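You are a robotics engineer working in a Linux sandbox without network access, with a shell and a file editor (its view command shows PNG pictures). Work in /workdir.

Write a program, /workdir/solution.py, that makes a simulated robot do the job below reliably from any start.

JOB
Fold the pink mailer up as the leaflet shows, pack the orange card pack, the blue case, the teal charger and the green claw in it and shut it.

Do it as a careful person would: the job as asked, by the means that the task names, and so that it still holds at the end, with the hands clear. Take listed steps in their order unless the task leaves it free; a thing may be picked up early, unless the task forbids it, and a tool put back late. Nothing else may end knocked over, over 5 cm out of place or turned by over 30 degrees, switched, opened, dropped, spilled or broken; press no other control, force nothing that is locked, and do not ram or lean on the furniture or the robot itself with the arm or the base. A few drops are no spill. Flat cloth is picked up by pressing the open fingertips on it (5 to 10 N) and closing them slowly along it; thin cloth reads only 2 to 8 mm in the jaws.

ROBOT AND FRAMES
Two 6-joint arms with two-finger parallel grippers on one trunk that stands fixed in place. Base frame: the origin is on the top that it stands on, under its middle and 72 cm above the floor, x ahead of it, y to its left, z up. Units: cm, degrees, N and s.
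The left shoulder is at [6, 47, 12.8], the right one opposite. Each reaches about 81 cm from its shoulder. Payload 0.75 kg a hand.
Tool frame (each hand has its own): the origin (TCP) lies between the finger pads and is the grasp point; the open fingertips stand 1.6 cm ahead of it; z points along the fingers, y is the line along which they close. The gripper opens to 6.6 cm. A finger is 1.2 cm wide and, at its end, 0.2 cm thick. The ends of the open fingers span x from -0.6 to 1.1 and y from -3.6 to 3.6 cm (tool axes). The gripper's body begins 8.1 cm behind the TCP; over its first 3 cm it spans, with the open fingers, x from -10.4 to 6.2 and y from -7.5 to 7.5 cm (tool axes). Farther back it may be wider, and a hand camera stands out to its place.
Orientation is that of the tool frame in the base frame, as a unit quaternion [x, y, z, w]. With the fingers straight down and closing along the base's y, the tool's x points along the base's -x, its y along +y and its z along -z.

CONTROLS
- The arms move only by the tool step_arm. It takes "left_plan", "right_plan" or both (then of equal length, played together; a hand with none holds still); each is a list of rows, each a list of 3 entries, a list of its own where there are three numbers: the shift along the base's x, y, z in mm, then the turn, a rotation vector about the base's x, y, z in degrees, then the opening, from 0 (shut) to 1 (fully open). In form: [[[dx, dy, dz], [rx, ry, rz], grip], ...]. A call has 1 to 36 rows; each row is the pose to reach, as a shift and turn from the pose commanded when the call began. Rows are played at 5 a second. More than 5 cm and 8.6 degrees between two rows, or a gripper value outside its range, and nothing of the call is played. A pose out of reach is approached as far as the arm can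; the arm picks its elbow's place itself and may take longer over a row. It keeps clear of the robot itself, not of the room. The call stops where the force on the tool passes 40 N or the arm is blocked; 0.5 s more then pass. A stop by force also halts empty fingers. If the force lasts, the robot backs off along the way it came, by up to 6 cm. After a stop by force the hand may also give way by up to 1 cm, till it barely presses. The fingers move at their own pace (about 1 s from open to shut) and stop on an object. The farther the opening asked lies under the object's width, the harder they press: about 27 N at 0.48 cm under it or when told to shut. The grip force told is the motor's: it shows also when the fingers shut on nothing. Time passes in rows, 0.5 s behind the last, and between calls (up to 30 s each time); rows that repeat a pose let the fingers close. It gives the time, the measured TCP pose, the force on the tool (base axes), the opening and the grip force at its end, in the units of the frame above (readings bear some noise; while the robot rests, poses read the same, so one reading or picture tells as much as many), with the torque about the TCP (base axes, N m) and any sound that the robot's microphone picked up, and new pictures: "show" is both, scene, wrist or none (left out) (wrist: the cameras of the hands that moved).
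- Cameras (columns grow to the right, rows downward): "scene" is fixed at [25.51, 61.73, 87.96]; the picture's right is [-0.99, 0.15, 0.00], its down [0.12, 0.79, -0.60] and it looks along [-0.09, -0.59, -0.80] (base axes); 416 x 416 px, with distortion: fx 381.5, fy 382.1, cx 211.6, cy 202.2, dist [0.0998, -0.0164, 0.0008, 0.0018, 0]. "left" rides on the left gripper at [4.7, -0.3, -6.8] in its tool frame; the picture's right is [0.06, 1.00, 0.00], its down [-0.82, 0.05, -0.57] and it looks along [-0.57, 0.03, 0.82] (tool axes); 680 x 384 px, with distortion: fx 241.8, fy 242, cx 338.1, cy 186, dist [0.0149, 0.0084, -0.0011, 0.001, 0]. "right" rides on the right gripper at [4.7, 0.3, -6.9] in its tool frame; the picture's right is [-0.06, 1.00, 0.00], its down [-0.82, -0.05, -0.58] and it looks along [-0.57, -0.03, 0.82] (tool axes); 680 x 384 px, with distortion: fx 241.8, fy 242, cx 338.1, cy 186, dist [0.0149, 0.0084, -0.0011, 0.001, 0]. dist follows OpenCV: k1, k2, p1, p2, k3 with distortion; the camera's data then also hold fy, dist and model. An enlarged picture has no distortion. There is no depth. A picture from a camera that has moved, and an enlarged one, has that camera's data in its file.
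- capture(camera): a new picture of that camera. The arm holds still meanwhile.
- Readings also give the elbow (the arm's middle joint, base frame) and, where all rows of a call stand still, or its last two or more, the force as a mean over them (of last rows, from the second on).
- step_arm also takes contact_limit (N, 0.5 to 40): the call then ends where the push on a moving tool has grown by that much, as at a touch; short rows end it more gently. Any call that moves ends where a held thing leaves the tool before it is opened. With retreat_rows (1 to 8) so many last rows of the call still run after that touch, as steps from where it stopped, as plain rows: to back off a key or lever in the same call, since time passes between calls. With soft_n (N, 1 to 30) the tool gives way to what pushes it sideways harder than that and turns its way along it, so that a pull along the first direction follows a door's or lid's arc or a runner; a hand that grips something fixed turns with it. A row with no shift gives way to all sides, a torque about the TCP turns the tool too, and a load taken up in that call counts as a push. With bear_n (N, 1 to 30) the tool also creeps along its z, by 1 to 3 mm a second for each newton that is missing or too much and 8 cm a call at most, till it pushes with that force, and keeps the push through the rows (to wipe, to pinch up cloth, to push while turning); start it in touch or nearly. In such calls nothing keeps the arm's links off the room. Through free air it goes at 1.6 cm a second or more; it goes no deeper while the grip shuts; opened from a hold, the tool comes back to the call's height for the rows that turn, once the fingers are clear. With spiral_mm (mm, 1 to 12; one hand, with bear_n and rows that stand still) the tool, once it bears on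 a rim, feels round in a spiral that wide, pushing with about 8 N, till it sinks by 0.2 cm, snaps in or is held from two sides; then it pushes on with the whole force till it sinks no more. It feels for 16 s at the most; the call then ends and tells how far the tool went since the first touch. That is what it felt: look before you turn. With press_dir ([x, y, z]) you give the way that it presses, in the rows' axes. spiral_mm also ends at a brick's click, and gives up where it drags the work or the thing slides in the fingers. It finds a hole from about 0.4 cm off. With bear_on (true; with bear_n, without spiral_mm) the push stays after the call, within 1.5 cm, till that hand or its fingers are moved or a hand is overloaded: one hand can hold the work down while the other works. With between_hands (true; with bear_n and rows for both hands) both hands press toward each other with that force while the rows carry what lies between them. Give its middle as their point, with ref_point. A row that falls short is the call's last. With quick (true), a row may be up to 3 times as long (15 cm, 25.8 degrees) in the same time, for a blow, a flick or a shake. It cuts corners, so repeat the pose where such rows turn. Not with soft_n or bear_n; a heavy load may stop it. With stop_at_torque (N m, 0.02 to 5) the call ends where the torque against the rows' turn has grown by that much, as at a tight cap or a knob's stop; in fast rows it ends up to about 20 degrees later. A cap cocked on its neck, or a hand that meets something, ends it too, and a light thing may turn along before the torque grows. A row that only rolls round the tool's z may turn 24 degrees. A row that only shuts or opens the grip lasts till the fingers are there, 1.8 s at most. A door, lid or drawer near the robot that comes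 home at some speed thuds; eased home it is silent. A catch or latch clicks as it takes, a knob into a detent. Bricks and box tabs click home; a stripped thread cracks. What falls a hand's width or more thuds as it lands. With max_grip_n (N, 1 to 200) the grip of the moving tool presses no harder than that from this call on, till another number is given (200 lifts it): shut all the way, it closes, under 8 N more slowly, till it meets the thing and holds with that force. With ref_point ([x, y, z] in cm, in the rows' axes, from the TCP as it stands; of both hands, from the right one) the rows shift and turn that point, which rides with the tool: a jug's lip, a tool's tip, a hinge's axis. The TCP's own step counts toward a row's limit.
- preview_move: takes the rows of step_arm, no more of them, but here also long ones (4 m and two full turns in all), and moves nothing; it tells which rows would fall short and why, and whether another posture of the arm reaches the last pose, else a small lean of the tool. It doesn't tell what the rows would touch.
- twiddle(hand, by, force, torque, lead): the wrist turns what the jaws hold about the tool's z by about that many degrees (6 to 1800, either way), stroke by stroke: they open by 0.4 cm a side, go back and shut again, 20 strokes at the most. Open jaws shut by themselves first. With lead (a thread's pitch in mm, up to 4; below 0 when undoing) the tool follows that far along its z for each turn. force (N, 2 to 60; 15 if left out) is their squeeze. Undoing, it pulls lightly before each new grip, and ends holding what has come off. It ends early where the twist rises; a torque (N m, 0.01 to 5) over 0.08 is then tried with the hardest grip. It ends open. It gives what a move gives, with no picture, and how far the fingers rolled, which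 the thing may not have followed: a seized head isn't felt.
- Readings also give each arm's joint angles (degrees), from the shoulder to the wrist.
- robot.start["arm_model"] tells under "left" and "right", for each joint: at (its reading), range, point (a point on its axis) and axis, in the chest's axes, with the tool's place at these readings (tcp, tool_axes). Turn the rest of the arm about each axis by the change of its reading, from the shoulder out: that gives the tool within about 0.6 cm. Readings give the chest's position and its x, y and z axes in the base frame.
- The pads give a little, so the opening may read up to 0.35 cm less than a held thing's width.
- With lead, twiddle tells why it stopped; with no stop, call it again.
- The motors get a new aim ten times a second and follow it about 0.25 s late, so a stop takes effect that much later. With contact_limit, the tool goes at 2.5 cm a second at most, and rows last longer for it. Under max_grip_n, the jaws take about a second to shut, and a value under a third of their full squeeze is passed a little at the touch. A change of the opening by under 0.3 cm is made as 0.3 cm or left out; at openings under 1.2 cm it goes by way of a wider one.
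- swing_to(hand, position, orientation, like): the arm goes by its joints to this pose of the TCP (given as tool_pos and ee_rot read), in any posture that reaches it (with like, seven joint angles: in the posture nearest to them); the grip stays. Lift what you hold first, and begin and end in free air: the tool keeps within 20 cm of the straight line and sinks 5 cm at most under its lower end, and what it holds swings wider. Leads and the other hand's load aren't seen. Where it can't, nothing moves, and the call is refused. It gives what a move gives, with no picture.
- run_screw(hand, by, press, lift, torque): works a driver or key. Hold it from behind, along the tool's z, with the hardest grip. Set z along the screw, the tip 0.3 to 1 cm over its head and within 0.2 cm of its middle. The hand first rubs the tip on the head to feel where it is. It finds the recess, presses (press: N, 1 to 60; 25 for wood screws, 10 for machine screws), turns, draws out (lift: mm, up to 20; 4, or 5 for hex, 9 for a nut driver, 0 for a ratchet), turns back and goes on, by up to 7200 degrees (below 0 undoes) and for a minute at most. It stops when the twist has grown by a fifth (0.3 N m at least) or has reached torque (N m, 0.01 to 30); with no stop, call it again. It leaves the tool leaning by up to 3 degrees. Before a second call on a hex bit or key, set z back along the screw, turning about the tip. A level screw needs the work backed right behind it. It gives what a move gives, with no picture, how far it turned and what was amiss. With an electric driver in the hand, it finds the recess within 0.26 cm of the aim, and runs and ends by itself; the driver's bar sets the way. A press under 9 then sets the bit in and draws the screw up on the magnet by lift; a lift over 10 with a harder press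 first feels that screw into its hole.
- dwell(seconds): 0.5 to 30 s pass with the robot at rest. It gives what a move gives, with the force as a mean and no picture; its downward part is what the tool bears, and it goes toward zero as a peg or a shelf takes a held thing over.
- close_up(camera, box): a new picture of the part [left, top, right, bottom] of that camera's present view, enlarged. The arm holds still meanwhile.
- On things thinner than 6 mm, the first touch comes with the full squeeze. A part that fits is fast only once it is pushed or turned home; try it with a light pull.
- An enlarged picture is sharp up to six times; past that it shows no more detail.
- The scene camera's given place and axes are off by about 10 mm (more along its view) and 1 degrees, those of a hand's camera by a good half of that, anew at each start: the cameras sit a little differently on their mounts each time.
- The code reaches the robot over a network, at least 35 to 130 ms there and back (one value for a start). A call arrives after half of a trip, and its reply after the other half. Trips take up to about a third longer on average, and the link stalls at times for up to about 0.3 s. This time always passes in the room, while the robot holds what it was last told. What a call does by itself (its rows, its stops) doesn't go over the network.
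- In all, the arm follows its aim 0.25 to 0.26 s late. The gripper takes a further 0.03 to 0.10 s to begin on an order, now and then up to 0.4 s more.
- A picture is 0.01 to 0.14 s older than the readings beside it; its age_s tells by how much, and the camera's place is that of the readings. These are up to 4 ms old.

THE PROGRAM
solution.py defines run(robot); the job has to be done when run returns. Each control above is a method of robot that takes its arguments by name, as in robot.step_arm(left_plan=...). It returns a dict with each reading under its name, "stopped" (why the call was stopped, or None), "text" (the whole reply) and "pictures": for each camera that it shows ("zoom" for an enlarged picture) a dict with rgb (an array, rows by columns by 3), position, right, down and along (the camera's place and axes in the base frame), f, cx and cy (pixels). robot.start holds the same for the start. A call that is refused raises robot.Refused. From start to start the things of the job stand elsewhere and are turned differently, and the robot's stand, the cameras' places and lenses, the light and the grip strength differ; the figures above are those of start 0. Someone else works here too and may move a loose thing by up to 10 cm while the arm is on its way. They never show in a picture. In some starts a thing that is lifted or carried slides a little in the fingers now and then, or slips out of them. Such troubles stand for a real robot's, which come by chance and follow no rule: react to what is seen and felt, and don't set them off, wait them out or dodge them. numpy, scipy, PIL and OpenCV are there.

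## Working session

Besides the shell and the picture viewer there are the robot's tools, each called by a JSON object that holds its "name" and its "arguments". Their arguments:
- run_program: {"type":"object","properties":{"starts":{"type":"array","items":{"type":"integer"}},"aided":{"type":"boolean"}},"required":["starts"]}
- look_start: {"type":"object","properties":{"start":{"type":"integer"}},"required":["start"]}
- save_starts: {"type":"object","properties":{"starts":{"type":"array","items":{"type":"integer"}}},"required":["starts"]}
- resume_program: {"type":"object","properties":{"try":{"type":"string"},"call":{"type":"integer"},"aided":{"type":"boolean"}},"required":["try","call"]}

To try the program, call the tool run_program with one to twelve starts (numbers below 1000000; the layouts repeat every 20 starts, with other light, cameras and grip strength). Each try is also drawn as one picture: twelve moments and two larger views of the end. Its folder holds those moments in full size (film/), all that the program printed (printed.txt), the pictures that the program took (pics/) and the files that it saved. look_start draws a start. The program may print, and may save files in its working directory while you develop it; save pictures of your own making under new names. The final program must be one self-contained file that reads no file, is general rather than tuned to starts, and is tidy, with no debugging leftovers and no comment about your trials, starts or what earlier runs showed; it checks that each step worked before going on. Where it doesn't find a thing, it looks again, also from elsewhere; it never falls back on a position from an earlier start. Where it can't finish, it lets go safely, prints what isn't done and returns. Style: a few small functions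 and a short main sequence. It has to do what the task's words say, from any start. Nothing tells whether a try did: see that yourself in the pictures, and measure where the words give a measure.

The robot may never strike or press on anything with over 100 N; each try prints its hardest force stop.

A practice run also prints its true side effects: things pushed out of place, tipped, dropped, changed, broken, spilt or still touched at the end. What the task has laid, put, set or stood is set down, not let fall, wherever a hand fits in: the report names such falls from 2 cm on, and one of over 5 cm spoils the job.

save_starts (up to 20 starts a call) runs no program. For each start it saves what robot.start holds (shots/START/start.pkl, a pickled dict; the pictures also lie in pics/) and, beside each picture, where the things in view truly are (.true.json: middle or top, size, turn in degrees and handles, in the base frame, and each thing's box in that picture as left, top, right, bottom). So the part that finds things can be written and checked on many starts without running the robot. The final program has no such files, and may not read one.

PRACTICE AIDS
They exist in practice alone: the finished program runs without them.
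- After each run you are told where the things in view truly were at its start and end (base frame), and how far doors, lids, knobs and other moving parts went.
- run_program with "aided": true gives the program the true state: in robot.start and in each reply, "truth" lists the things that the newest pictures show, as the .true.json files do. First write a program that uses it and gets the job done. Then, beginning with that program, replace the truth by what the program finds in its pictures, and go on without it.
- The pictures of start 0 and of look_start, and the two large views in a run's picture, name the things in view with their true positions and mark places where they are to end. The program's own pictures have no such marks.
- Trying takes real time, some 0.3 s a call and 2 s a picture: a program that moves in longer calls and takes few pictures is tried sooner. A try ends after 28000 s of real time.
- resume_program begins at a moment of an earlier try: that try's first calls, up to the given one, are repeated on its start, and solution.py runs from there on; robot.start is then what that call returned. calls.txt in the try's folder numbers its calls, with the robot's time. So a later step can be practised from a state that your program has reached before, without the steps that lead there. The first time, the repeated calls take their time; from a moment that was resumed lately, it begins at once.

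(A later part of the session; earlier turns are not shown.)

```bash
cd /workdir; cat src/g_pack.py src/h_job.py; cat dev.py e0.py build.py
```

```text
# ---------------------------------------------------------------- the things

# Size, how much its edges are rounded off, hue and its tolerance, how high above its foot the fingertips take it, and
# its x in the mailer. Fingers cannot go down close to a wall, so they then go down at one x and open
# to push the things apart, ending at another x and this wide.
Thing = namedtuple('Thing', 'size chamfer hue tolerance grip x spread')
THINGS = {'orange card pack': Thing((8.5, 5.2, 2), 0, 25, 15, .45, -4.1, None),
          'blue case': Thing((10.5, 3.9, 2), .4, 222, 20, .45, 4.7, (.65, .65, OPEN)),
          'teal charger': Thing((4, 3.4, 2.2), .25, 176, 20, .55, -.4, (3, 2.35, 3.3)),
          'green claw': Thing((8, 3.7, 3.5), .9, 125, 28, 2, 2.35, None)}
BOARD, PACKED_Y = .6, .3


def coloured(view, name):
    hue, saturation, value = view.hsv
    return (abs(hue - THINGS[name].hue) < THINGS[name].tolerance) & (saturation > .36) & (value > 24)


def spot_board(views):
    """The place of the dark board that the things lie on, or None."""
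    def shape(points):
        beyond = np.maximum(abs(points[..., 0]) - 16, abs(points[..., 1]) - 8)
        return np.select([beyond < -2, beyond < 0, beyond < 1.5], [.3, 1, -1.3])

    grid, maps = table_grid((-15, -60), (70, 60), .5, BOARD), []
    for view in views:
        pixels, value = view.pixels(grid), view.hsv[2]
        white = np.percentile(sample(value, pixels)[view.shows(pixels)], 85) if view.shows(pixels).any() else 1
        thing = np.any([coloured(view, name) for name in THINGS], 0)
        score = np.select([thing, view.is_pink | (value > .62 * white), value > .22 * white], [2, -1, 1])
        maps.append(sample(score, pixels))
    place, worth = best_match(np.sum(maps, 0) / (np.count_nonzero(maps, 0) + .3), grid, shape, 20, range(0, 180, 2))
    return place if worth > .5 else None


def spot_thing(cell, views, name):
    """The rough place of a thing on the table, or None."""
    grid = table_grid((-10, -60), (70, 60), .5, 2)
    votes = sum(cv2.blur(sample(coloured(view, name), view.pixels(grid)), (7, 7)) for view in views)
    votes = (votes - cv2.blur(votes, (31, 31))) * (cell.inland(grid) > 1)
    best = (votes / (1 + np.linalg.norm(grid - cell.board * [1, 1, 0], axis=-1) / 40)).argmax()
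    return grid.reshape(-1, 3)[best] if votes.flat[best] > .4 else None


def fit_thing(view, name, near, placing, guesses):
    """The numbers x for which a block of the thing's size, with the axes and middle placing(x), fills the thing's outline; or None.
    Part of the thing may be hidden, so the block may reach beyond the outline in some directions."""
    def errors(x):
        R, middle = placing(x)
        beyond = ((view.pixels(corners @ R.T + middle) @ directions).max(0) - extent) / scale
        return np.where(beyond > 0, .3 * np.tanh(beyond / .3), beyond)

    size, chamfer = THINGS[name][:2]
    corners = np.array([corner * (size - chamfer * cut) for corner in product((-.5, .5), repeat=3) for cut in 2 - 2 * np.eye(3)])
    directions = np.array([cos(np.arange(0, 360, 10)), sin(np.arange(0, 360, 10))])
    scale = view.scale(near)
    pixels = np.argwhere(cv2.morphologyEx(np.uint8(coloured(view, name)), cv2.MORPH_OPEN, np.ones((3, 3))))[:, ::-1]
    pixels = pixels[np.linalg.norm(pixels - view.pixels(near), axis=1) < (size[0] + 1) * scale]
    if len(pixels) < .3 * size[0] * size[1] * scale ** 2:
        return None
    chroma = (view.hsv[1] * view.hsv[2])[pixels[:, 1], pixels[:, 0]]
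    extent = (pixels[chroma > .3 * np.percentile(chroma, 70)] @ directions).max(0)       # without its glow on what is near
    best = min((least_squares(errors, guess, loss='soft_l1', f_scale=.2, x_scale=[1, 1, 15]) for guess in guesses), key=lambda fit: fit.cost)
    return best.x if best.fun.min() > -1 and (abs(best.fun) < .22).mean() > .4 else None


def ground(cell, place):
    """The height of what a thing at this place lies on."""
    def within(middle, half):
        return (abs(((place - middle) @ turn(middle[2] * Z))[:2]) < half).all()

    return BOARD if within(cell.board, (16, 8)) else CARD if within(place_of(cell.box), (OUTER_X, WALL_Y)) else 0


def see_thing(cell, view, name):
    """The place (x, y, yaw) of a thing that lies in view, or None."""
    def placing(place):
        return turn(place[2] * Z), [*place[:2], ground(cell, near) + THINGS[name].size[2] / 2]

    near = spot_thing(cell, [view], name)
    return None if near is None else fit_thing(view, name, near, placing, [[*near[:2], yaw] for yaw in range(10, 180, 30)])


def lies_inside(cell, view, name):
    grid = table_grid((-9.5, -6), (9.6, 6.1), .25, 2) @ turn(cell.box['yaw'] * Z).T + place_of(cell.box) * [1, 1, 0]
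    return sample(coloured(view, name), view.pixels(grid)).sum() * .25 ** 2 > 4


def find_thing(cell, name):
    """Look for a thing around the board and the mailer, from several sides. Gives its place (None in the mailer) and the view."""
    for attempt, share in product(range(3), (0, 1, .5)):
        target = (cell.board + share * (place_of(cell.box) - cell.board)) * [1, 1, 0]
        hand = min(HANDS, key=lambda hand: np.linalg.norm(target - SHOULDER[hand]))
        cell.park(OTHER[hand])
        watch(cell, hand, target, attempt=attempt + cell.setbacks)
        view = cell.picture(hand)
        if lies_inside(cell, view, name):
            return None, view
        if (found := see_thing(cell, view, name)) is not None:
            return found, view
    raise Failed(f'the {name} is nowhere to be seen')


def setting_down(name, R, shift=0 * Z):
    """Set down a thing that hangs shifted from its proper place in the fingers, and make room for the next."""
    (_, width, height), *_, grip, x, spread = THINGS[name]
    tip, held, loose = [x, PACKED_Y, CARD + grip] - shift, width - 1.5, width + .8
    path = [Pose(tip + 10 * Z, R, held), Pose(tip + 3 * Z, R, held, step=.7), Pose(tip, R, held, step=.3), Pose(tip, R, held)]
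    path += [Pose(tip, R, loose)] * 4 + [Pose(tip + (height + .8) * Z, R, loose, step=SLOW)]
    if spread:
        start, tip = (np.array([x, PACKED_Y, .9]) for x in spread[:2])
        path += [Pose(start + 3 * Z, R, 0)] * 2 + [Pose(start, R, 0, step=SLOW)] + [Pose(tip, R, spread[2], step=.1)] * 4
        path += [Pose(tip + Z, R, spread[2] - 1.5)]
    return path + [Pose(tip + 9 * Z, R, path[-1].gap)]


def shift_in_hand(cell, hand, name):
    """How far a thing that is held over the mailer has slid in the fingers, in the mailer's axes."""
    def placing(x):
        return R @ turn(x[2] * X) @ turn(90 * Z), middle + R @ [0, *x[:2]]

    R, middle = turn(cell.box['yaw'] * Z), cell.arms.pose(hand).tip + (THINGS[name].size[2] / 2 - THINGS[name].grip) * Z
    found = fit_thing(cell.picture(hand), name, middle, placing, [[.1, .1, tilt] for tilt in (-30, 5, 30)])
    return 0 * Z if found is None else np.array([0, np.clip(found[0], -2, 2), np.clip(found[1] + .3, -1.5, 0)])


def picking_up(cell, hand, name, place, R):
    """The easier of two paths that pick a thing up so that it can be set down with the tool axes R, and its strain."""
    (_, width, height), foot = THINGS[name].size, ground(cell, place) * Z
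    tip, wide, held = foot + THINGS[name].grip * Z, min(OPEN, width + 2.2), width - 1.5
    path = [Pose(tip + 9 * Z, R, OPEN), Pose(foot + (height + .7) * Z, R, wide), Pose(tip, R, wide, step=CREEP), Pose(tip, R, wide)]
    path += [Pose(tip, R, held)] * 4
    places = place + [[0, 0, 90], [0, 0, -90]]
    costs = strain(cell, hand, path, places)
    path = [at_place(places[costs.argmin()], pose) for pose in path]
    away = .9 * unit((path[-1].tip - SHOULDER[hand]) * [1, 1, 0])
    return path + [Pose(path[-1].tip + away + up * Z, path[-1].R, held, step=step) for up, step in ((.6, .3), (3, SLOW), (7, STEADY))], costs.min()


def pick_up(cell, hand, name, place, R):
    """Come down on the thing in two stages, with a look at each in case it has been moved; then take it."""
    cell.park(OTHER[hand])
    stage = 0
    for _ in range(9):
        path, cost = picking_up(cell, hand, name, place, R)
        if cost == np.inf:
            break
        if stage == 2:
            stroke(cell, hand, path[1:])
            if is_loaded(cell, hand):
                return path
            break
        if stage:
            cell.arms.follow(hand, path[:2])
        else:
            cell.travel(hand, path[0])
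        if (seen := see_thing(cell, cell.picture(hand), name)) is None:
            break
        if np.linalg.norm((seen - place)[:2]) > (2, .8)[stage] or abs(sin(seen[2] - place[2])) > .3:
            cell.arms.follow(hand, path[:1])
            place, stage = seen, 0
        else:
            place, stage = (seen, place)[stage], stage + 1
    raise Failed(f'the {name} could not be picked up')


def is_loaded(cell, hand):
    return cell.arms.pose(hand).gap > 1.5 and cell.arms.reading[hand + '_grasp_force'] > 3


def put_down(cell, hand, path):
    """Set down what the hand holds by going backward along a path that would pick it up."""
    now = cell.arms.aimed(hand)
    cell.arms.follow(hand, [Pose(now.tip + max(0, 10 - now.tip[2]) * Z, now.R, now.gap, step=SLOW)])
    cell.travel(hand, path[-1], load=True)
    cell.arms.follow(hand, [pose._replace(step=.3) for pose in path[:2:-1]] + path[3:4] * 3 + path[1::-1])


def bring_nearer(cell, name, place, view):
    """With a leaning hand, take a thing that an upright one cannot reach to a free part of the board."""
    def cost(hand, tilt, where):
        return picking_up(cell, hand, name, where, pointing(90, tilt))[1] + abs(tilt) / 100

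    others = [spot for other in THINGS if other != name and (spot := spot_thing(cell, [view], other)) is not None]
    goals = [cell.board + turn(cell.board[2] * Z) @ [x, 0, yaw] for x in range(-12, 13, 3) for yaw in (60, 90, 120)]
    options = [(cost(hand, tilt, place) + cost(hand, tilt, goal) + min(cost(next_hand, 0, goal) for next_hand in HANDS), hand, tilt, goal)
               for goal in goals if all(np.linalg.norm((goal - spot)[:2]) > 8 for spot in others)
               for hand, tilt in product(HANDS, range(-56, 57, 8))]
    total, hand, tilt, goal = min(options, key=lambda option: option[0], default=[np.inf] * 4)
    if total == np.inf:
        raise Failed(f'the {name} is out of reach')
    pick_up(cell, hand, name, place, pointing(90, tilt))
    put_down(cell, hand, picking_up(cell, hand, name, goal, pointing(90, tilt))[0])


def packing_work(cell, name, place):
    """The work of setting the thing down for the hand that has it easier, or None if it is hard for both."""
    tools, best = [pointing(bearing, tilt) for bearing in (-90, 90) for tilt in (0, 8, -8, 16, -16)], (1.7 + cell.setbacks, None)
    for hand in HANDS:
        costs = [picking_up(cell, hand, name, place, R)[1] + 3 * (1 + R[2, 2]) for R in tools]
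        if min(costs) < best[0]:
            work = Work([setting_down(name, R) for R, cost in zip(tools, costs) if cost < min(costs) + .4], hands=[hand])
            best = min(best, (min(costs) + difficulty(cell, work) / 3, work), key=lambda option: option[0])
    return best[1]


def pack(cell, name):
    place, view = find_thing(cell, name)
    if place is None:
        return cell.packed.append(name)
    work = packing_work(cell, name, place)
    if work is None:
        return bring_nearer(cell, name, place, view)
    plan = arrange(cell, work)
    hand = plan.worker
    picked = pick_up(cell, hand, name, place, plan.path[0].R)
    try:
        cell.travel(hand, on_box(cell, plan.path)[0], load=True)
        glance(cell)
        path = on_box(cell, setting_down(name, plan.path[0].R, shift_in_hand(cell, hand, name)))
        stroke(cell, hand, path[:4])
        if cell.arms.pose(hand).tip[2] > path[3].tip[2] + 1.5:
            raise Failed(f'the {name} does not go down in the mailer')
    except Failed:
        if is_loaded(cell, hand):
            put_down(cell, hand, picked)
        raise
    stroke(cell, hand, path[4:])
    if lies_inside(cell, cell.picture(hand), name):
        cell.packed.append(name)
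    look(cell)


# ---------------------------------------------------------------- the job

def see_to(cell, step, is_done, act, tries=5):
    """Act until the step is seen to be done; after a mishap, let go and look first."""
    cell.setbacks = 0
    for attempt in range(tries):
        if is_done():
            return
        try:
            act(attempt)
        except Failed as failure:
            print(f'{step}: {failure}')
            cell.setbacks += 1
            cell.arms.back_off()
            look(cell)
    if not is_done():
        raise Failed(f'{step} did not work')


def fold(cell, make_work, name, least):
    see_to(cell, f'folding the {name}', lambda: cell.box[name] > least, lambda attempt: perform(cell, make_work(cell.box, name, attempt)))


def easier_first(cell, make_work):
    """The two sides, beginning with the one whose work is easier from where the mailer lies."""
    return sorted(SIDE, key=lambda side: difficulty(cell, make_work(side)))


def fold_walls(cell):
    """The back wall is turned up by an ear, so its ears are creased while it still lies flat."""
    fold(cell, lift_edge, 'front', 13)
    fold(cell, fold_flap, 'front', 83)
    for side in easier_first(cell, lambda side: lift_edge(cell.box, 'back ear' + SIDE[side], 0)):
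        fold(cell, lift_edge, 'back ear' + SIDE[side], 13)
        fold(cell, fold_flap, 'back ear' + SIDE[side], 80)
    fold(cell, raise_back, 'back', 22)
    for side in easier_first(cell, lambda side: fold_front_ear(cell.box, 'front ear' + SIDE[side], 0)):
        fold(cell, fold_front_ear, 'front ear' + SIDE[side], 78)


def lock_side(cell, side):
    clicks = cell.arms.clicks
    see_to(cell, 'locking a side', lambda: cell.arms.clicks >= clicks + 2,
           lambda attempt: perform(cell, fold_side(cell.box, side, attempt)), tries=8)
    cell.locked += [name + SIDE[side] for name in ('outer', 'top', 'inner', 'front ear', 'back ear')]
    cell.box.update(dict.fromkeys(cell.locked, 90))


def close_mailer(cell):
    for side in easier_first(cell, lambda side: fold_wing(cell.box, 'wing' + SIDE[side], 0)):
        fold(cell, fold_wing, 'wing' + SIDE[side], 84)
    fold(cell, fold_tuck, 'tuck', 45)
    fold(cell, shut_lid, 'lid', 177 - cell.box['back'])


def run(robot):
    cell, to_do = Cell(robot), ['fold the mailer', *(f'pack the {name}' for name in THINGS), 'shut the mailer']
    try:
        survey(cell)
        fold_walls(cell)
        for side in easier_first(cell, lambda side: roll_side(cell.box | {'outer' + SIDE[side]: 15}, side)):
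            lock_side(cell, side)
        to_do.pop(0)
        for name in THINGS:
            see_to(cell, f'packing the {name}', lambda: name in cell.packed, lambda attempt: pack(cell, name), tries=7)
            to_do.pop(0)
        close_mailer(cell)
    except Failed as failure:
        print(f'Stopped: {failure}. Not done: {", ".join(to_do)}.')
        cell.arms.back_off()
    for hand in HANDS:
        with suppress(Failed):
            cell.park(hand)


# ======== development harness (not in the final program)
import pickle, base64, sys, time, traceback
np.set_printoptions(precision=2, suppress=True, linewidth=200)
class Spy:
    def __init__(s, robot, n=0):
        s.r=robot; s.start=robot.start; s.Refused=robot.Refused; s.log=[]; s.n=n; s.tag=''; s.cell=None; s.marks={}
        s.truth={t['name']:t for t in robot.start.get('truth',[])}
        s.log.append(s.strip('start',robot.start))
    def strip(s,name,r):
        e={k:v for k,v in r.items() if k!='pictures'}
        e.update(call=name,n=s.n,tag=s.tag,pictures={c:{k:v for k,v in p.items() if k!='rgb'} for c,p in (r.get('pictures') or {}).items()})
        if s.cell:
            e['aim']={h:tuple(s.cell.arms.aim[h]) for h in HANDS}; e['offset']=dict(s.cell.arms.offset); e['box']=dict(s.cell.box or {}); e['mounts']=dict(s.cell.mounts)
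        return e
    def __getattr__(s,name):
        def call(**kw):
            r=getattr(s.r,name)(**kw); s.n+=1
            for t in r.get('truth',[]): s.truth[t['name']]=t
            s.log.append(s.strip(name,r)); return r
        return call
TRUE={'front':'front wall','back':'back wall','lid':'lid','tuck':'tuck flap'}
for _n,_s in(('+','right'),('-','left')):
    TRUE.update({'outer'+_n:_s+' outer wall','top'+_n:_s+' wall top','inner'+_n:_s+' inner wall','front ear'+_n:_s+' front ear','back ear'+_n:_s+' back ear','wing'+_n:_s+' lid wing'})
def true_box(truth,box=None):
    m=truth['pink mailer']; b=dict(box or flat_box(0,0,0),x=m['centre'][0],y=m['centre'][1],yaw=m['yaw'])
    if box: b['yaw']+=180*round((box['yaw']-b['yaw'])/180)
    b.update({k:truth['pink mailer '+v]['now'] for k,v in TRUE.items() if 'pink mailer '+v in truth}); return b
def tag(cell,t): cell.robot.tag=t
def note(cell,*a): cell.robot.notes.append(' '.join(map(str,(cell.robot.n,*a))))
def mark(cell):
    a={k:v for k,v in vars(cell.arms).items() if k not in('robot','reading')}; a['aim']={h:tuple(v) for h,v in a['aim'].items()}
    a['reading']={k:v for k,v in cell.arms.reading.items() if k not in('pictures','truth','text')}
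    c={k:v for k,v in vars(cell).items() if k not in('robot','arms','scene','furniture')}
    cell.robot.marks[str(cell.robot.n)]=pickle.dumps(dict(n=cell.robot.n,arms=a,cell=c,scene=cell.robot.scene_meta,truth=cell.robot.truth))
_job,_init=run,Cell.__init__
def _resumed_init(cell,spy):
    st=spy.state
    if st:
        cell.arms=Arms.__new__(Arms); vars(cell.arms).update(clicks=0,last_moved=LEFT); vars(cell).update(unsure=[],locked=[],packed=[],setbacks=0)
        vars(cell).update(st['cell']); vars(cell.arms).update(st['arms'])
        cell.arms.aim={h:Posture(*v) for h,v in cell.arms.aim.items()}; cell.robot=cell.arms.robot=spy; spy.scene_meta=st['scene']
        cell.scene=View(dict(st['scene'],rgb=np.zeros((416,416,3))),'scene',cell.arms); spy.truth={**st['truth'],**spy.truth}
        cell.set_board(*(cell.board if hasattr(cell,'board') else true_board(spy.truth)))
    else:
        spy.scene_meta=spy.log[0]['pictures']['scene']; _init(cell,spy)
    spy.cell=cell
Cell.__init__=_resumed_init
def run(robot):
    st=pickle.loads(base64.b64decode(STATE)) if STATE else None
    spy=Spy(robot,st['n'] if st else 0);spy.state=st;spy.notes=[];spy.op='';globals()['SPY']=spy
    try: _job(spy)
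    except Enough: pass
    except Exception as e:
        print(' < '.join(f'{f.name}:{f.lineno}' for f in traceback.extract_tb(e.__traceback__)[::-1][:5]),repr(e)[:300])
    finally:
        pickle.dump(spy.log,open('log.pkl','wb')); pickle.dump(spy.marks,open('marks.pkl','wb')); open('notes.txt','w').write('\n'.join(spy.notes)+'\n')
class Enough(Exception): pass
_print=print
def print(*a,**k):
    if 'SPY' in globals() and not globals().get('LOUD'):
        SPY.notes.append(' '.join(map(str,(SPY.n,'!!',*a))))
        if not str(a[0]).startswith('Stopped') and ' < ' not in str(a[0]): return
    _print(*a,**k)
def true_board(truth):
    b=truth['small work board'];d=np.array(truth['teal charger']['centre'])-truth['orange card pack']['centre'];yaw=b['yaw']-90
    return b['centre'][0],b['centre'][1],yaw+(180 if d@turn(yaw*Z)[:,0]<0 else 0)
def short(n): return ''.join(w[0] for w in n.split())+(n[-1] if n[-1] in '+-' else n[1:2])
def items(cell):
    T=cell.robot.truth;b=true_box(T,cell.box);R=turn(b['yaw']*Z)
    return ' | '.join(n[0]+' %.1f %.1f %.1f %d t%d'%(*((np.array(T[n]['centre'])-[b['x'],b['y'],0])@R),(T[n]['yaw']-b['yaw'])%180,T[n]['tilt']) for n in THINGS if n in T)
def wrap(f):
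    old=globals()[f.__name__]
    return lambda *a,**k:f(old,*a,**k)
def compare(cell,what):
    spy=cell.robot;b=cell.box;old=vars(spy).get('old',{});spy.old=dict(b)
    if 'pink mailer' not in spy.truth: return note(cell,what,place_of(b).round(1),*[f'{short(k)}{b[k]:.0f}' for k in TRUE if abs(b[k]-old.get(k,0))>4])
    fresh={t['name'] for e in spy.log[-3:] for t in e.get('truth',[])};t=true_box(spy.truth,b)
    note(cell,what,'%.0f %.0f %.0f'%tuple(place_of(b)),'e %.1f %.1f %.0f'%tuple(place_of(b)-place_of(t)),
         *[f'{short(k)}{b[k]:.0f}'+(f'({t[k]:.0f})' if 'pink mailer '+v in fresh else '(?)') for k,v in TRUE.items() if abs(b[k]-old.get(k,0))>4 or ('pink mailer '+v in fresh and abs(b[k]-t[k])>4)])
@wrap
def survey(old,cell):
    if cell.box: return
    old(cell);compare(cell,'survey');mark(cell)
    if 'small work board' in cell.robot.truth: note(cell,'board',cell.board,np.array(true_board(cell.robot.truth)))
@wrap
def look(old,cell):
    tag(cell,'')
    try: old(cell)
    finally: compare(cell,'  look')
    mark(cell)
@wrap
def glance(old,cell):
    b=cell.box
    try: old(cell)
    finally:
        if cell.box is not b: compare(cell,'  GLANCE')
@wrap
def see_to(old,cell,step,is_done,act,**k):
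    if globals().get('UNTIL') and UNTIL in step: raise Enough
    if is_done(): return
    note(cell,'==',step,'t%.0f'%cell.arms.reading['clock']);cell.robot.op=short(step.split(' the ')[-1])
    old(cell,step,is_done,act,**k);mark(cell)
    if step.startswith('pack') and 'pink mailer' in cell.robot.truth: note(cell,'  ',items(cell))
@wrap
def lock_side(old,cell,side):
    if 'outer'+SIDE[side] not in cell.locked: old(cell,side);mark(cell)
@wrap
def slide(old,cell,goal):
    note(cell,'  slide','%.0f %.0f %.0f'%tuple(goal));tag(cell,'slide');old(cell,goal)
@wrap
def arrange(old,cell,work):
    p=old(cell,work)
    note(cell,'  plan %.2f'%p.cost,p.worker[0],'p',[i for i,q in enumerate(work.paths) if q is p.path],'h',[i for i,q in enumerate(work.holds) if q is p.hold]);return p
@wrap
def best_drag(old,cell,goal):
    way,holds=old(cell,goal);note(cell,'  way',len(way),'%.1f'%clear_places(cell,way,[shaped(cell.box)])[1:].min(),*[h[0] for h in holds]);return way,holds
@wrap
def put_down(old,cell,hand,path):
    note(cell,'  put',hand[0],'%.0f %.0f tilt%.0f'%(*path[3].tip[:2],np.degrees(np.arccos(-path[3].R[2,2]))));old(cell,hand,path)
    if globals().get('FAKE'): FAKE(cell,path)
EVERY=0
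def stroke(cell,hand,path):
    tag(cell,cell.robot.op+' '+hand[0])
    for i in range(0,len(path),EVERY or 999): cell.arms.follow(hand,path[i:i+(EVERY or 999)])
    tag(cell,'')

"""python3 build.py [exp.py [run.start mark]]  -> solution.py (no args: final program)"""
import sys,glob,pickle,base64
src=''.join(open(f).read() for f in sorted(glob.glob('/workdir/src/*.py')))
def rundir(a):
    if a=='-': return sorted(glob.glob('/workdir/runs/*'))[-1]
    n,*s=a.split('.');return sorted(glob.glob(f'/workdir/runs/{int(n):03d}_*'+(f'start{s[0]}' if s else '')))[0]
if __name__=='__main__':
    if len(sys.argv)>1:
        st=''
        if len(sys.argv)>2:
            d=rundir(sys.argv[2]);b=pickle.load(open(d+'/marks.pkl','rb'))[sys.argv[3]];st=base64.b64encode(b).decode();print(d,'call',pickle.loads(b)['n'])
        src+=open('dev.py').read()+f'\nSTATE={st!r}\n'+open(sys.argv[1]).read()
    open('solution.py','w').write(src);compile(src,'solution.py','exec')
```

```bash
cd /workdir; cat fake.py fk.sh blind.py
```

```text
"""python3 fake.py starts: the whole program on a robot that just goes where it is told"""
exec(open('/workdir/lib.py').read());exec(open('/workdir/blind.py').read())
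import os
SIM=False;STATE=''
def FAKE(cell,path):
    n=[n for n in THINGS if n not in cell.packed][0];cell.robot.truth[n].update(centre=list(path[3].tip),yaw=bearing_of(path[3].R[:,1])+90*(n[0]!='t'))
class Fake:
    class Refused(Exception): pass
    def __init__(s,start):
        s.start=pickle.load(open(f'/workdir/shots/{start%20}/start.pkl','rb'))
        s.start['truth']=[t for c in('scene','left','right') for t in json.load(open(f'/workdir/shots/{start%20}/pics/000_{c}.true.json'))['things']]
        s.cmd={h:(np.array(s.start[h+'_tool_pos']),Rotation.from_quat(s.start[h+'_ee_rot']).as_matrix()) for h in HANDS};s.grip={h:1 for h in HANDS};s.t=0
    def reply(s,heard=None):
        r=dict(stopped=None,clock=s.t,text='',heard=heard)
        for h in HANDS: r.update({h+'_tool_pos':s.cmd[h][0],h+'_ee_rot':Rotation.from_matrix(s.cmd[h][1]).as_quat(),h+'_finger_gap':max(.3,s.grip[h]*OPEN),h+'_grasp_force':20*(s.grip[h]<.7),h+'_joint angles':[0]*7})
        return r
    def step_arm(s,**kw):
        for h in HANDS:
            if h+'_plan' in kw: p,r,s.grip[h]=kw[h+'_plan'][-1];s.cmd[h]=s.cmd[h][0]+np.array(p)/10,turn(r)@s.cmd[h][1];n=len(kw[h+'_plan'])
        s.t+=.6+.2*n;return s.reply('click, click' if kw.get('max_grip_n')==4 else None)
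    def swing_to(s,hand,position,orientation,like): s.cmd[hand]=np.array(position),Rotation.from_quat(orientation).as_matrix();return s.reply()
if __name__=='__main__':
  for st in sys.argv[1:]:
    os.makedirs(f'/workdir/sim/f{st}',exist_ok=True);os.chdir(f'/workdir/sim/f{st}');t=time.time();r=Fake(int(st));run(r);o=''
    for l in SPY.notes:
        w=l.split()[1:]
        if w[0]=='==': o+=' '+short(' '.join(w[1:-1]).split(' the ')[-1])+':'
        if w[0]=='slide': o+='[%s]'%' '.join(w[1:])
        if w[0]=='way' and float(w[2])<.5: o+='~'+w[2]
        if w[0]=='put': o+='{%s}'%' '.join(w[1:])
        if w[0]=='plan': o+=w[2]+w[1][:3]
        if w[0]=='!!': o+='<'+' '.join(w[1:]).split(': ')[-1][:22]+'>'
        if w[0]=='survey': o+='(%s)'%' '.join(w[1:4])
    _print(st,o,'| %d calls %.0f s, cpu %.0f'%(SPY.n,r.t,time.time()-t),flush=True)
#!/bin/bash
export OMP_NUM_THREADS=1 OPENBLAS_NUM_THREADS=1
printf '%s\n' "$@" | xargs -P2 -n1 python3 /workdir/fake.py 2>&1 | grep -v ^Stopped | sort -n
# replaces the seeing by the truth of my own simulators
def _survey(cell):
    cell.box=true_box(cell.robot.truth);cell.set_board(*true_board(cell.robot.truth));cell.park(RIGHT,LEFT);compare(cell,'survey')
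    if globals().get('BOX'):
        cell.locked=[n+SIDE[s] for s in SIDE if is_rolled(cell.box,s) and not BOX.get('unlocked') for n in('outer','top','inner','front ear','back ear')];cell.packed=list(THINGS)*bool(BOX.get('packed'))
survey=_survey
Cell.picture=Cell.close_up=lambda s,c:None
def see_mailer(views,box,*a): return true_box(SPY.truth,box) if SIM else box
def support(*a): return 500
def see_thing(cell,view,name): t=cell.robot.truth[name];return np.array([*t['centre'][:2],t['yaw']+90*(name[0]=='t')])
def lies_inside(cell,view,name): return not SIM or ground(cell,see_thing(cell,view,name))==CARD
def shift_in_hand(*a): return 0*Z
def spot_thing(cell,views,name): return None if name in cell.packed else np.array(cell.robot.truth[name]['centre'])
```

```bash
cd /workdir; cat no.py lib.py sh.py cl.sh ed.py st.py; ls runs | tail -12
```

```text
"""nt.py RUN.START [from [to]]: notes in short"""
import sys,re,build
lo,hi=(list(map(int,sys.argv[2:]))+[99999])[:2] if len(sys.argv)>2 else (0,99999)
o='';last={};e0=None
for l in open(build.rundir(sys.argv[1])+'/notes.txt' if sys.argv[1]!='s' else 'sim/notes.txt'):
    n,k,*w=l.split();t=''
    if k=='==': t='\n'+n+' '+' '.join(w[:-1]).split(' the ')[-1].upper()+':'
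    elif k in('look','survey','GLANCE'):
        t=f' {k[0].upper()}{n}'+('' if last.get('p')and max(abs(int(a)-int(b)) for a,b in zip(last['p'],w[:3]))<2 else '(%s)'%','.join(w[:3]));last['p']=w[:3]
        if w[3:4]==['e']:
            e=list(map(float,w[4:7]));w=w[:3]+w[7:]
            if e0 is None or max(abs(e[0]-e0[0]),abs(e[1]-e0[1]),abs(e[2])/6)>.35: t+=' E%.1f,%.1f,%.0f'%tuple(e)
            e0=e0 or e
        for a in w[3:]:
            m=re.match(r'([a-z]+[+-]|fr|ba|li|tu)(-?\d+)(?:\((.*)\))?$',a) if a[:2] not in('fr','ba','li','tu') else re.match(r'(..)(-?\d+)(?:\((.*)\))?$',a)
            v=int(m[2]);tr=int(m[3]) if m[3] not in('?',None) else None;old=last.get(m[1],(0,0))
            if abs(v-old[0])>6 or (tr is not None and abs(tr-old[1])>6):
                t+=f' {m[1]}={v}'+('?' if tr is None else f'({tr})' if abs(tr-v)>4 else '');last[m[1]]=v,v if tr is None else tr
    elif k=='plan': t=f' P{w[0]}{w[1]}{w[3][1:-1]},{w[5][1:-1]}'
    elif k=='slide': t=' S(%s)'%','.join(w);last['p']=w
    elif k=='way': t=''.join(w[2:])+(f'#{w[0]}' if w[0]!='13' else '')+(f'~{w[1]}' if float(w[1])<1 else '')
    elif k=='!!': t=f' <{n} '+' '.join(w).split(': ',1)[-1][:44]+'>'
    elif k=='o': t=' {'+'|'.join(p.strip() for p in ' '.join([k]+w).split('|') if abs(float(p.split()[1]))<11 and abs(float(p.split()[2]))<7)+'}'
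    elif k!='board': t=' '+' '.join([k]+w)
    if lo<=int(n)<=hi: o+=t
print(sys.argv[1],o)
"""offline access to the program's functions and to runs"""
import build,glob,json
_src=build.src+open('/workdir/dev.py').read();open('/tmp/_lib_src.py','w').write(_src)
exec(compile(_src,'/tmp/_lib_src.py','exec'))
from build import rundir
def loadlog(a): return pickle.load(open(rundir(a)+'/log.pkl','rb'))
def loadviews(a,only=None):
    d=rundir(a);arms=Arms.__new__(Arms);out=[]
    L=loadlog(a);files=sorted(f for f in glob.glob(d+'/pics/*.png') if '/000_' not in f);k=len(files)-sum(len(e['pictures']) for e in L[1:]);truth={}
    for e in L:
        if 'left_tool_pos' in e: arms.reading=e
        for t in e.get('truth',[]): truth[t['name']]=t
        if e['call']=='start': continue
        for c,p in e['pictures'].items():
            f=files[k];k+=1;assert f.endswith(c+'.png'),(f,c)
            if only is not None and e['n'] not in only: continue
            v=View(dict(p,rgb=cv2.imread(f)[...,::-1]),'scene' if c=='zoom' else c,arms);v.e=e;v.file=f;v.truth=dict(truth);v.reading=arms.reading
            v.place=v.true_place(e['mounts'][v.camera],e['offset'].get(v.camera));out.append(v)
    return out
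def overlay(v,box,scale=1,gain=1):
    im=np.clip(v.rgb[...,::-1]*gain,0,255).astype('u1');im=cv2.resize(im,None,fx=scale,fy=scale,interpolation=cv2.INTER_AREA if scale<1 else cv2.INTER_CUBIC)
    if box:
        for p in edges_in(v,frames(box),v.place)[2]: im[int((p[1]+.5)*scale),int((p[0]+.5)*scale)]=(0,255,0)
    return im
def tile(ims,cols,out='/workdir/v/a.png'):
    h=max(i.shape[0] for i in ims);rows=[np.hstack([np.pad(i,((0,h-i.shape[0]),(0,2),(0,0))) for i in ims[k:k+cols]]) for k in range(0,len(ims),cols)]
    w=max(r.shape[1] for r in rows);cv2.imwrite(out,np.vstack([np.pad(r,((0,2),(0,w-r.shape[1]),(0,0))) for r in rows]))
"""python3 sh.py run what [from [to]]: l,r hands (true tip in box frame), t truth"""
exec(open('/workdir/lib.py').read())
def f(v,n=1): return ' '.join(f'%.{n}f'%x for x in v)
what=sys.argv[2];lo=int(sys.argv[3]) if len(sys.argv)>3 else 0;hi=int(sys.argv[4]) if len(sys.argv)>4 else 9999;truth={}
for e in (loadlog(sys.argv[1]) if sys.argv[1]!='s' else pickle.load(open('/workdir/sim/log.pkl','rb'))):
    now={t['name']:t for t in e.get('truth',[])};truth.update(now)
    if 'left_tool_pos' not in e or 'aim' not in e or not lo<=e['n']<=hi or (not e['tag'] and not e['stopped'] and 'a' not in what): continue
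    b=true_box(truth,e['box']) if 'pink mailer' in truth and 'e' not in what else e['box'];Rb=turn(b['yaw']*Z);c=np.array([b['x'],b['y'],0]);o=''
    A=Arms.__new__(Arms);A.reading=e;A.offset=e['offset']
    for h in HANDS:
        if h[0] in what:
            p=A.pose(h);a=tip_of(h,e['aim'][h][0])[0]
            o+=f"|{h[0]} {f((p.tip-c)@Rb,2 if '2' in what else 1)} e {f((p.tip-a)@Rb,2 if '2' in what else 1)} F {f(np.array(e[h+'_wrist_force'])@Rb,0)} g{p.gap:.1f}"
    if 't' in what:
        o+=' '+' '.join(f"{short(k)}{b[k]:.0f}" for k,v in TRUE.items() if 'pink mailer '+v in now and abs(b[k])>1.5)+f" M{f([b['x'],b['y']])} {b['yaw']:.0f}"+(f" tilt{truth['pink mailer']['tilt']}" if truth['pink mailer']['tilt'] else '')
    snd=[l for l in e.get('text','').split('\n') if 'click' in l or 'sound' in l or 'thud' in l]
    print(e['n'],e['tag'],(e['stopped'] or '')[:70],o,*snd)
#!/bin/bash
sed 's/ fe+[89][0-9]//; s/ be+[89][0-9]//; s/ fe-[89][0-9]//; s/ be-[89][0-9]//; s/ [oti][+-]\(89\|90\|91\)//g; s/ fr\(8[6-9]\|9[01]\)//' | cut -c1-${1:-220}
def sub(p,*pairs):
    s=open(p).read()
    for a,b in pairs:
        assert s.count(a)==1,(p,a,s.count(a));s=s.replace(a,b)
    open(p,'w').write(s)
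def redef(p,name,new):
    """replace a top-level def (or class) by new text"""
    import re
    s=open(p).read();m=re.search(r'^(def|class) '+name+r'\b.*?(?=^\S|\Z)',s,re.S|re.M)
    old=m.group(0).rstrip('\n');assert s.count(old)==1
    open(p,'w').write(s.replace(old+'\n\n\n','') if not new else s.replace(old,new.strip('\n')))
"""st.py RUN.START...: stops and out-of-reach texts"""
exec(open('lib.py').read())
for r in sys.argv[1:]:
    k=0
    for e in loadlog(r):
        if 'out of reach' in e.get('text','') or e.get('stopped'):
            k+=1
            if k>2 and not e.get('stopped'): continue
            t=[l for l in e['text'].split('\n') if 'out of reach' in l or 'stopped' in l][0]
            print(r,e['n'],t[:260 if 'reach' in t else 100])
            if 'reach' in t:
              for h in HANDS: print('    ',h[0],np.degrees(e['aim'][h][0]-e['offset'][h]).round(),e[h+'_joint angles'],e[h+'_tool_pos'])
039_start10
040_start10
041_start20
041_start21
041_start22
041_start24
041_start25
041_start27
041_start28
041_start32
041_start38
041_start39
```

```bash
cd /workdir; cat simrun.py; wc -l simlib.py; python3 no.py 41.28; python3 no.py 41.27
```

```text
"""python3 simrun.py start ["python statements"]"""
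exec(open('/workdir/lib.py').read());exec(open('/workdir/simlib.py').read());exec(open('/workdir/blind.py').read())
STATE='';SIM=True
def stage(place,n,**more):
    b=flat_box(*place)
    for d in [dict(front=88),{'back ear+':88,'back ear-':88},dict(back=37),{'front ear+':88,'front ear-':88},{'outer+':90,'top+':90,'inner+':90,'back':88},{'outer-':90,'top-':90,'inner-':90},dict(packed=True),{'wing+':90,'wing-':90},dict(tuck=60)][:n]: b.update(d)
    return b|{k.replace('P','+').replace('M','-').replace('_',' '):v for k,v in more.items()}
exec(' '.join(sys.argv[2:]))
sim=Sim(int(sys.argv[1]),globals().get('BOX'));os.chdir('/workdir/sim');t=time.time()
if globals().get('REC'): sim.record(*REC)
run(sim);_print(*SPY.notes,'sim %.0f s in %.0f s'%(sim.d.time,time.time()-t),sep='\n')
if sim.film: tile([sim.film[int(i)] for i in np.unique(np.linspace(0,len(sim.film)-1,globals().get('FRAMES',15)).round())],5)
113 simlib.py
41.28  S62(23,-2,112) E0.2,0.1,1
62 FRONT: S(26,-4,132)lr~-0.7 L73 P0.09l2,167 L86 fr=21
86 FRONT: P0.21l0,214 L108 fr=90 fe+=0(-26)
108 BACK EAR-: P0.03r1,124 L121 fe-=0(-26) P0.03r1,124 L134 be-=22
134 BACK EAR-: P0.03r0,129 L156 be-=91
156 BACK EAR+: S(28,-16,120)r L167 P0.03l3,114 L180 be+=24
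180 BACK EAR+: P0.22l3,116 <185 a pose is out of reach> L196 P0.37l3,149 <202 a pose is out of reach> L214 P0.58l3,149 <220 a pose is out of reach> L232 P0.54l3,145 L254 be+=95
254 BACK: S(26,-6,220)r L265 P0.01r0,8 L287 ba=38
287 FRONT EAR-: S(24,-2,218)l L298 P0.03l0,4 L320 fe-=96
320 FRONT EAR+: S(28,-4,308)r L331(28,-4,304) P0.18r2,2 L353(28,-4,302) fe+=86
353 LOCKING A SIDE: S(24,-4,302)r L364 P0.04r1,1 L378 o+=16? P0.58r2,2 G382 ba=91 L396 o+=89? t+=87 i+=87
396 LOCKING A SIDE: S(26,-2,321)r L407(26,-3,318) P0.09l1,13 L421 P0.05l1,13 L435 o-=15 S(28,2,328)r L446 P0.47l0,121 L464 o-=90 t-=90(82) i-=90?
464 ORANGE CARD PACK: P0.00l0, L483 i-=90(97) {o -4.0 0.4 1.3 90 t0}
483 BLUE CASE: S(28,4,278)l L496 P0.00l3, L514 {o -6.1 0.5 1.3 86 t0|b 6.6 1.2 1.3 94 t0}
514 TEAL CHARGER: P0.00l2, L534 {o -6.1 0.5 1.3 86 t0|b 6.8 1.2 1.3 94 t0|t -1.6 0.0 1.4 177 t0}
534 GREEN CLAW: P0.00l2, L553 {o -6.1 0.5 1.3 86 t0|b 6.8 1.2 1.3 94 t0|t -1.6 0.0 1.4 177 t0|g 2.2 1.0 2.1 87 t23}
553 WING+: S(18,-12,419)r L564(18,-12,417) P0.46l4,3 L585 w+=96(91)
585 WING-: S(26,8,476)r L595 P0.39r5,2 L617 w-=91
617 TUCK: S(26,2,475)l L627 P0.21l2,3 L650 tu=63
650 LID: S(26,2,474)l L662 S(26,2,474)l L674 S(26,2,474)l L686 S(26,2,474)l L698 S(26,2,474)l L710 S(26,2,474)l L722 S(26,2,474)l L734 S(26,2,474)l L746 <746 the mailer does not slide to where it is nee> L757 P0.28l4,1 L780 li=90 tu=113?
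41.27  S64(24,-21,74) E0.0,0.3,-0
64 FRONT: P0.33r1,206 L76 fr=18
76 FRONT: P0.22r5,308 L98(22,-21,72) fr=87 fe+=0(-17) fe-=-1(-17)
98 BACK EAR+: P0.07l2,133 L112 be+=23
112 BACK EAR+: P0.05l5,238 L134 be+=89
134 BACK EAR-: S(24,-4,132)r L145 P0.03r1,124 L158 P0.03r1,121 L171 be-=23
171 BACK EAR-: P0.03r0,129 L193 be-=91
193 BACK: S(12,-10,252)r~0.8 L204 fe+=-8(-17) P0.10r0,8 L226 ba=36?
226 FRONT EAR-: S(10,-14,232)r L237 fe+=-16? P0.10l0,4 L259 fe-=91
259 FRONT EAR+: S(30,-14,123)r L271 P0.04l0,3 L293 fe+=92
293 LOCKING A SIDE: S(20,-10,134)r L304 S(20,-10,134)r L315 P0.04r1,124 L329 o-=16? S(26,-8,124)r L340 P0.76r1,5 G344(26,-9,122) ba=91 L358 o-=89? t-=90 i-=90?
358 LOCKING A SIDE: S(22,-20,82)r L368 P0.04l3,7 L381 o+=16? S(12,-10,62)r L392 P0.26l3,116 L410 o+=90? t+=90 i+=90?
410 ORANGE CARD PACK: S(20,2,123)r L423 P0.00l2, L438 {o -4.0 0.6 1.3 89 t0}
438 BLUE CASE: P0.00l2, L456 {o -6.0 0.9 1.3 85 t0|b 6.6 1.1 1.3 92 t0}
456 TEAL CHARGER: <462 the teal charger could not be picked up> L473 <479 the teal charger could not be picked up> L490 <496 the teal charger could not be picked up> L507 <513 the teal charger could not be picked up> L524 <529 the teal charger could not be picked up> L540 <546 the teal charger could not be picked up> L557 <563 the teal charger could not be picked up> L574 <574 packing the teal charger did not work. Not d>
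```

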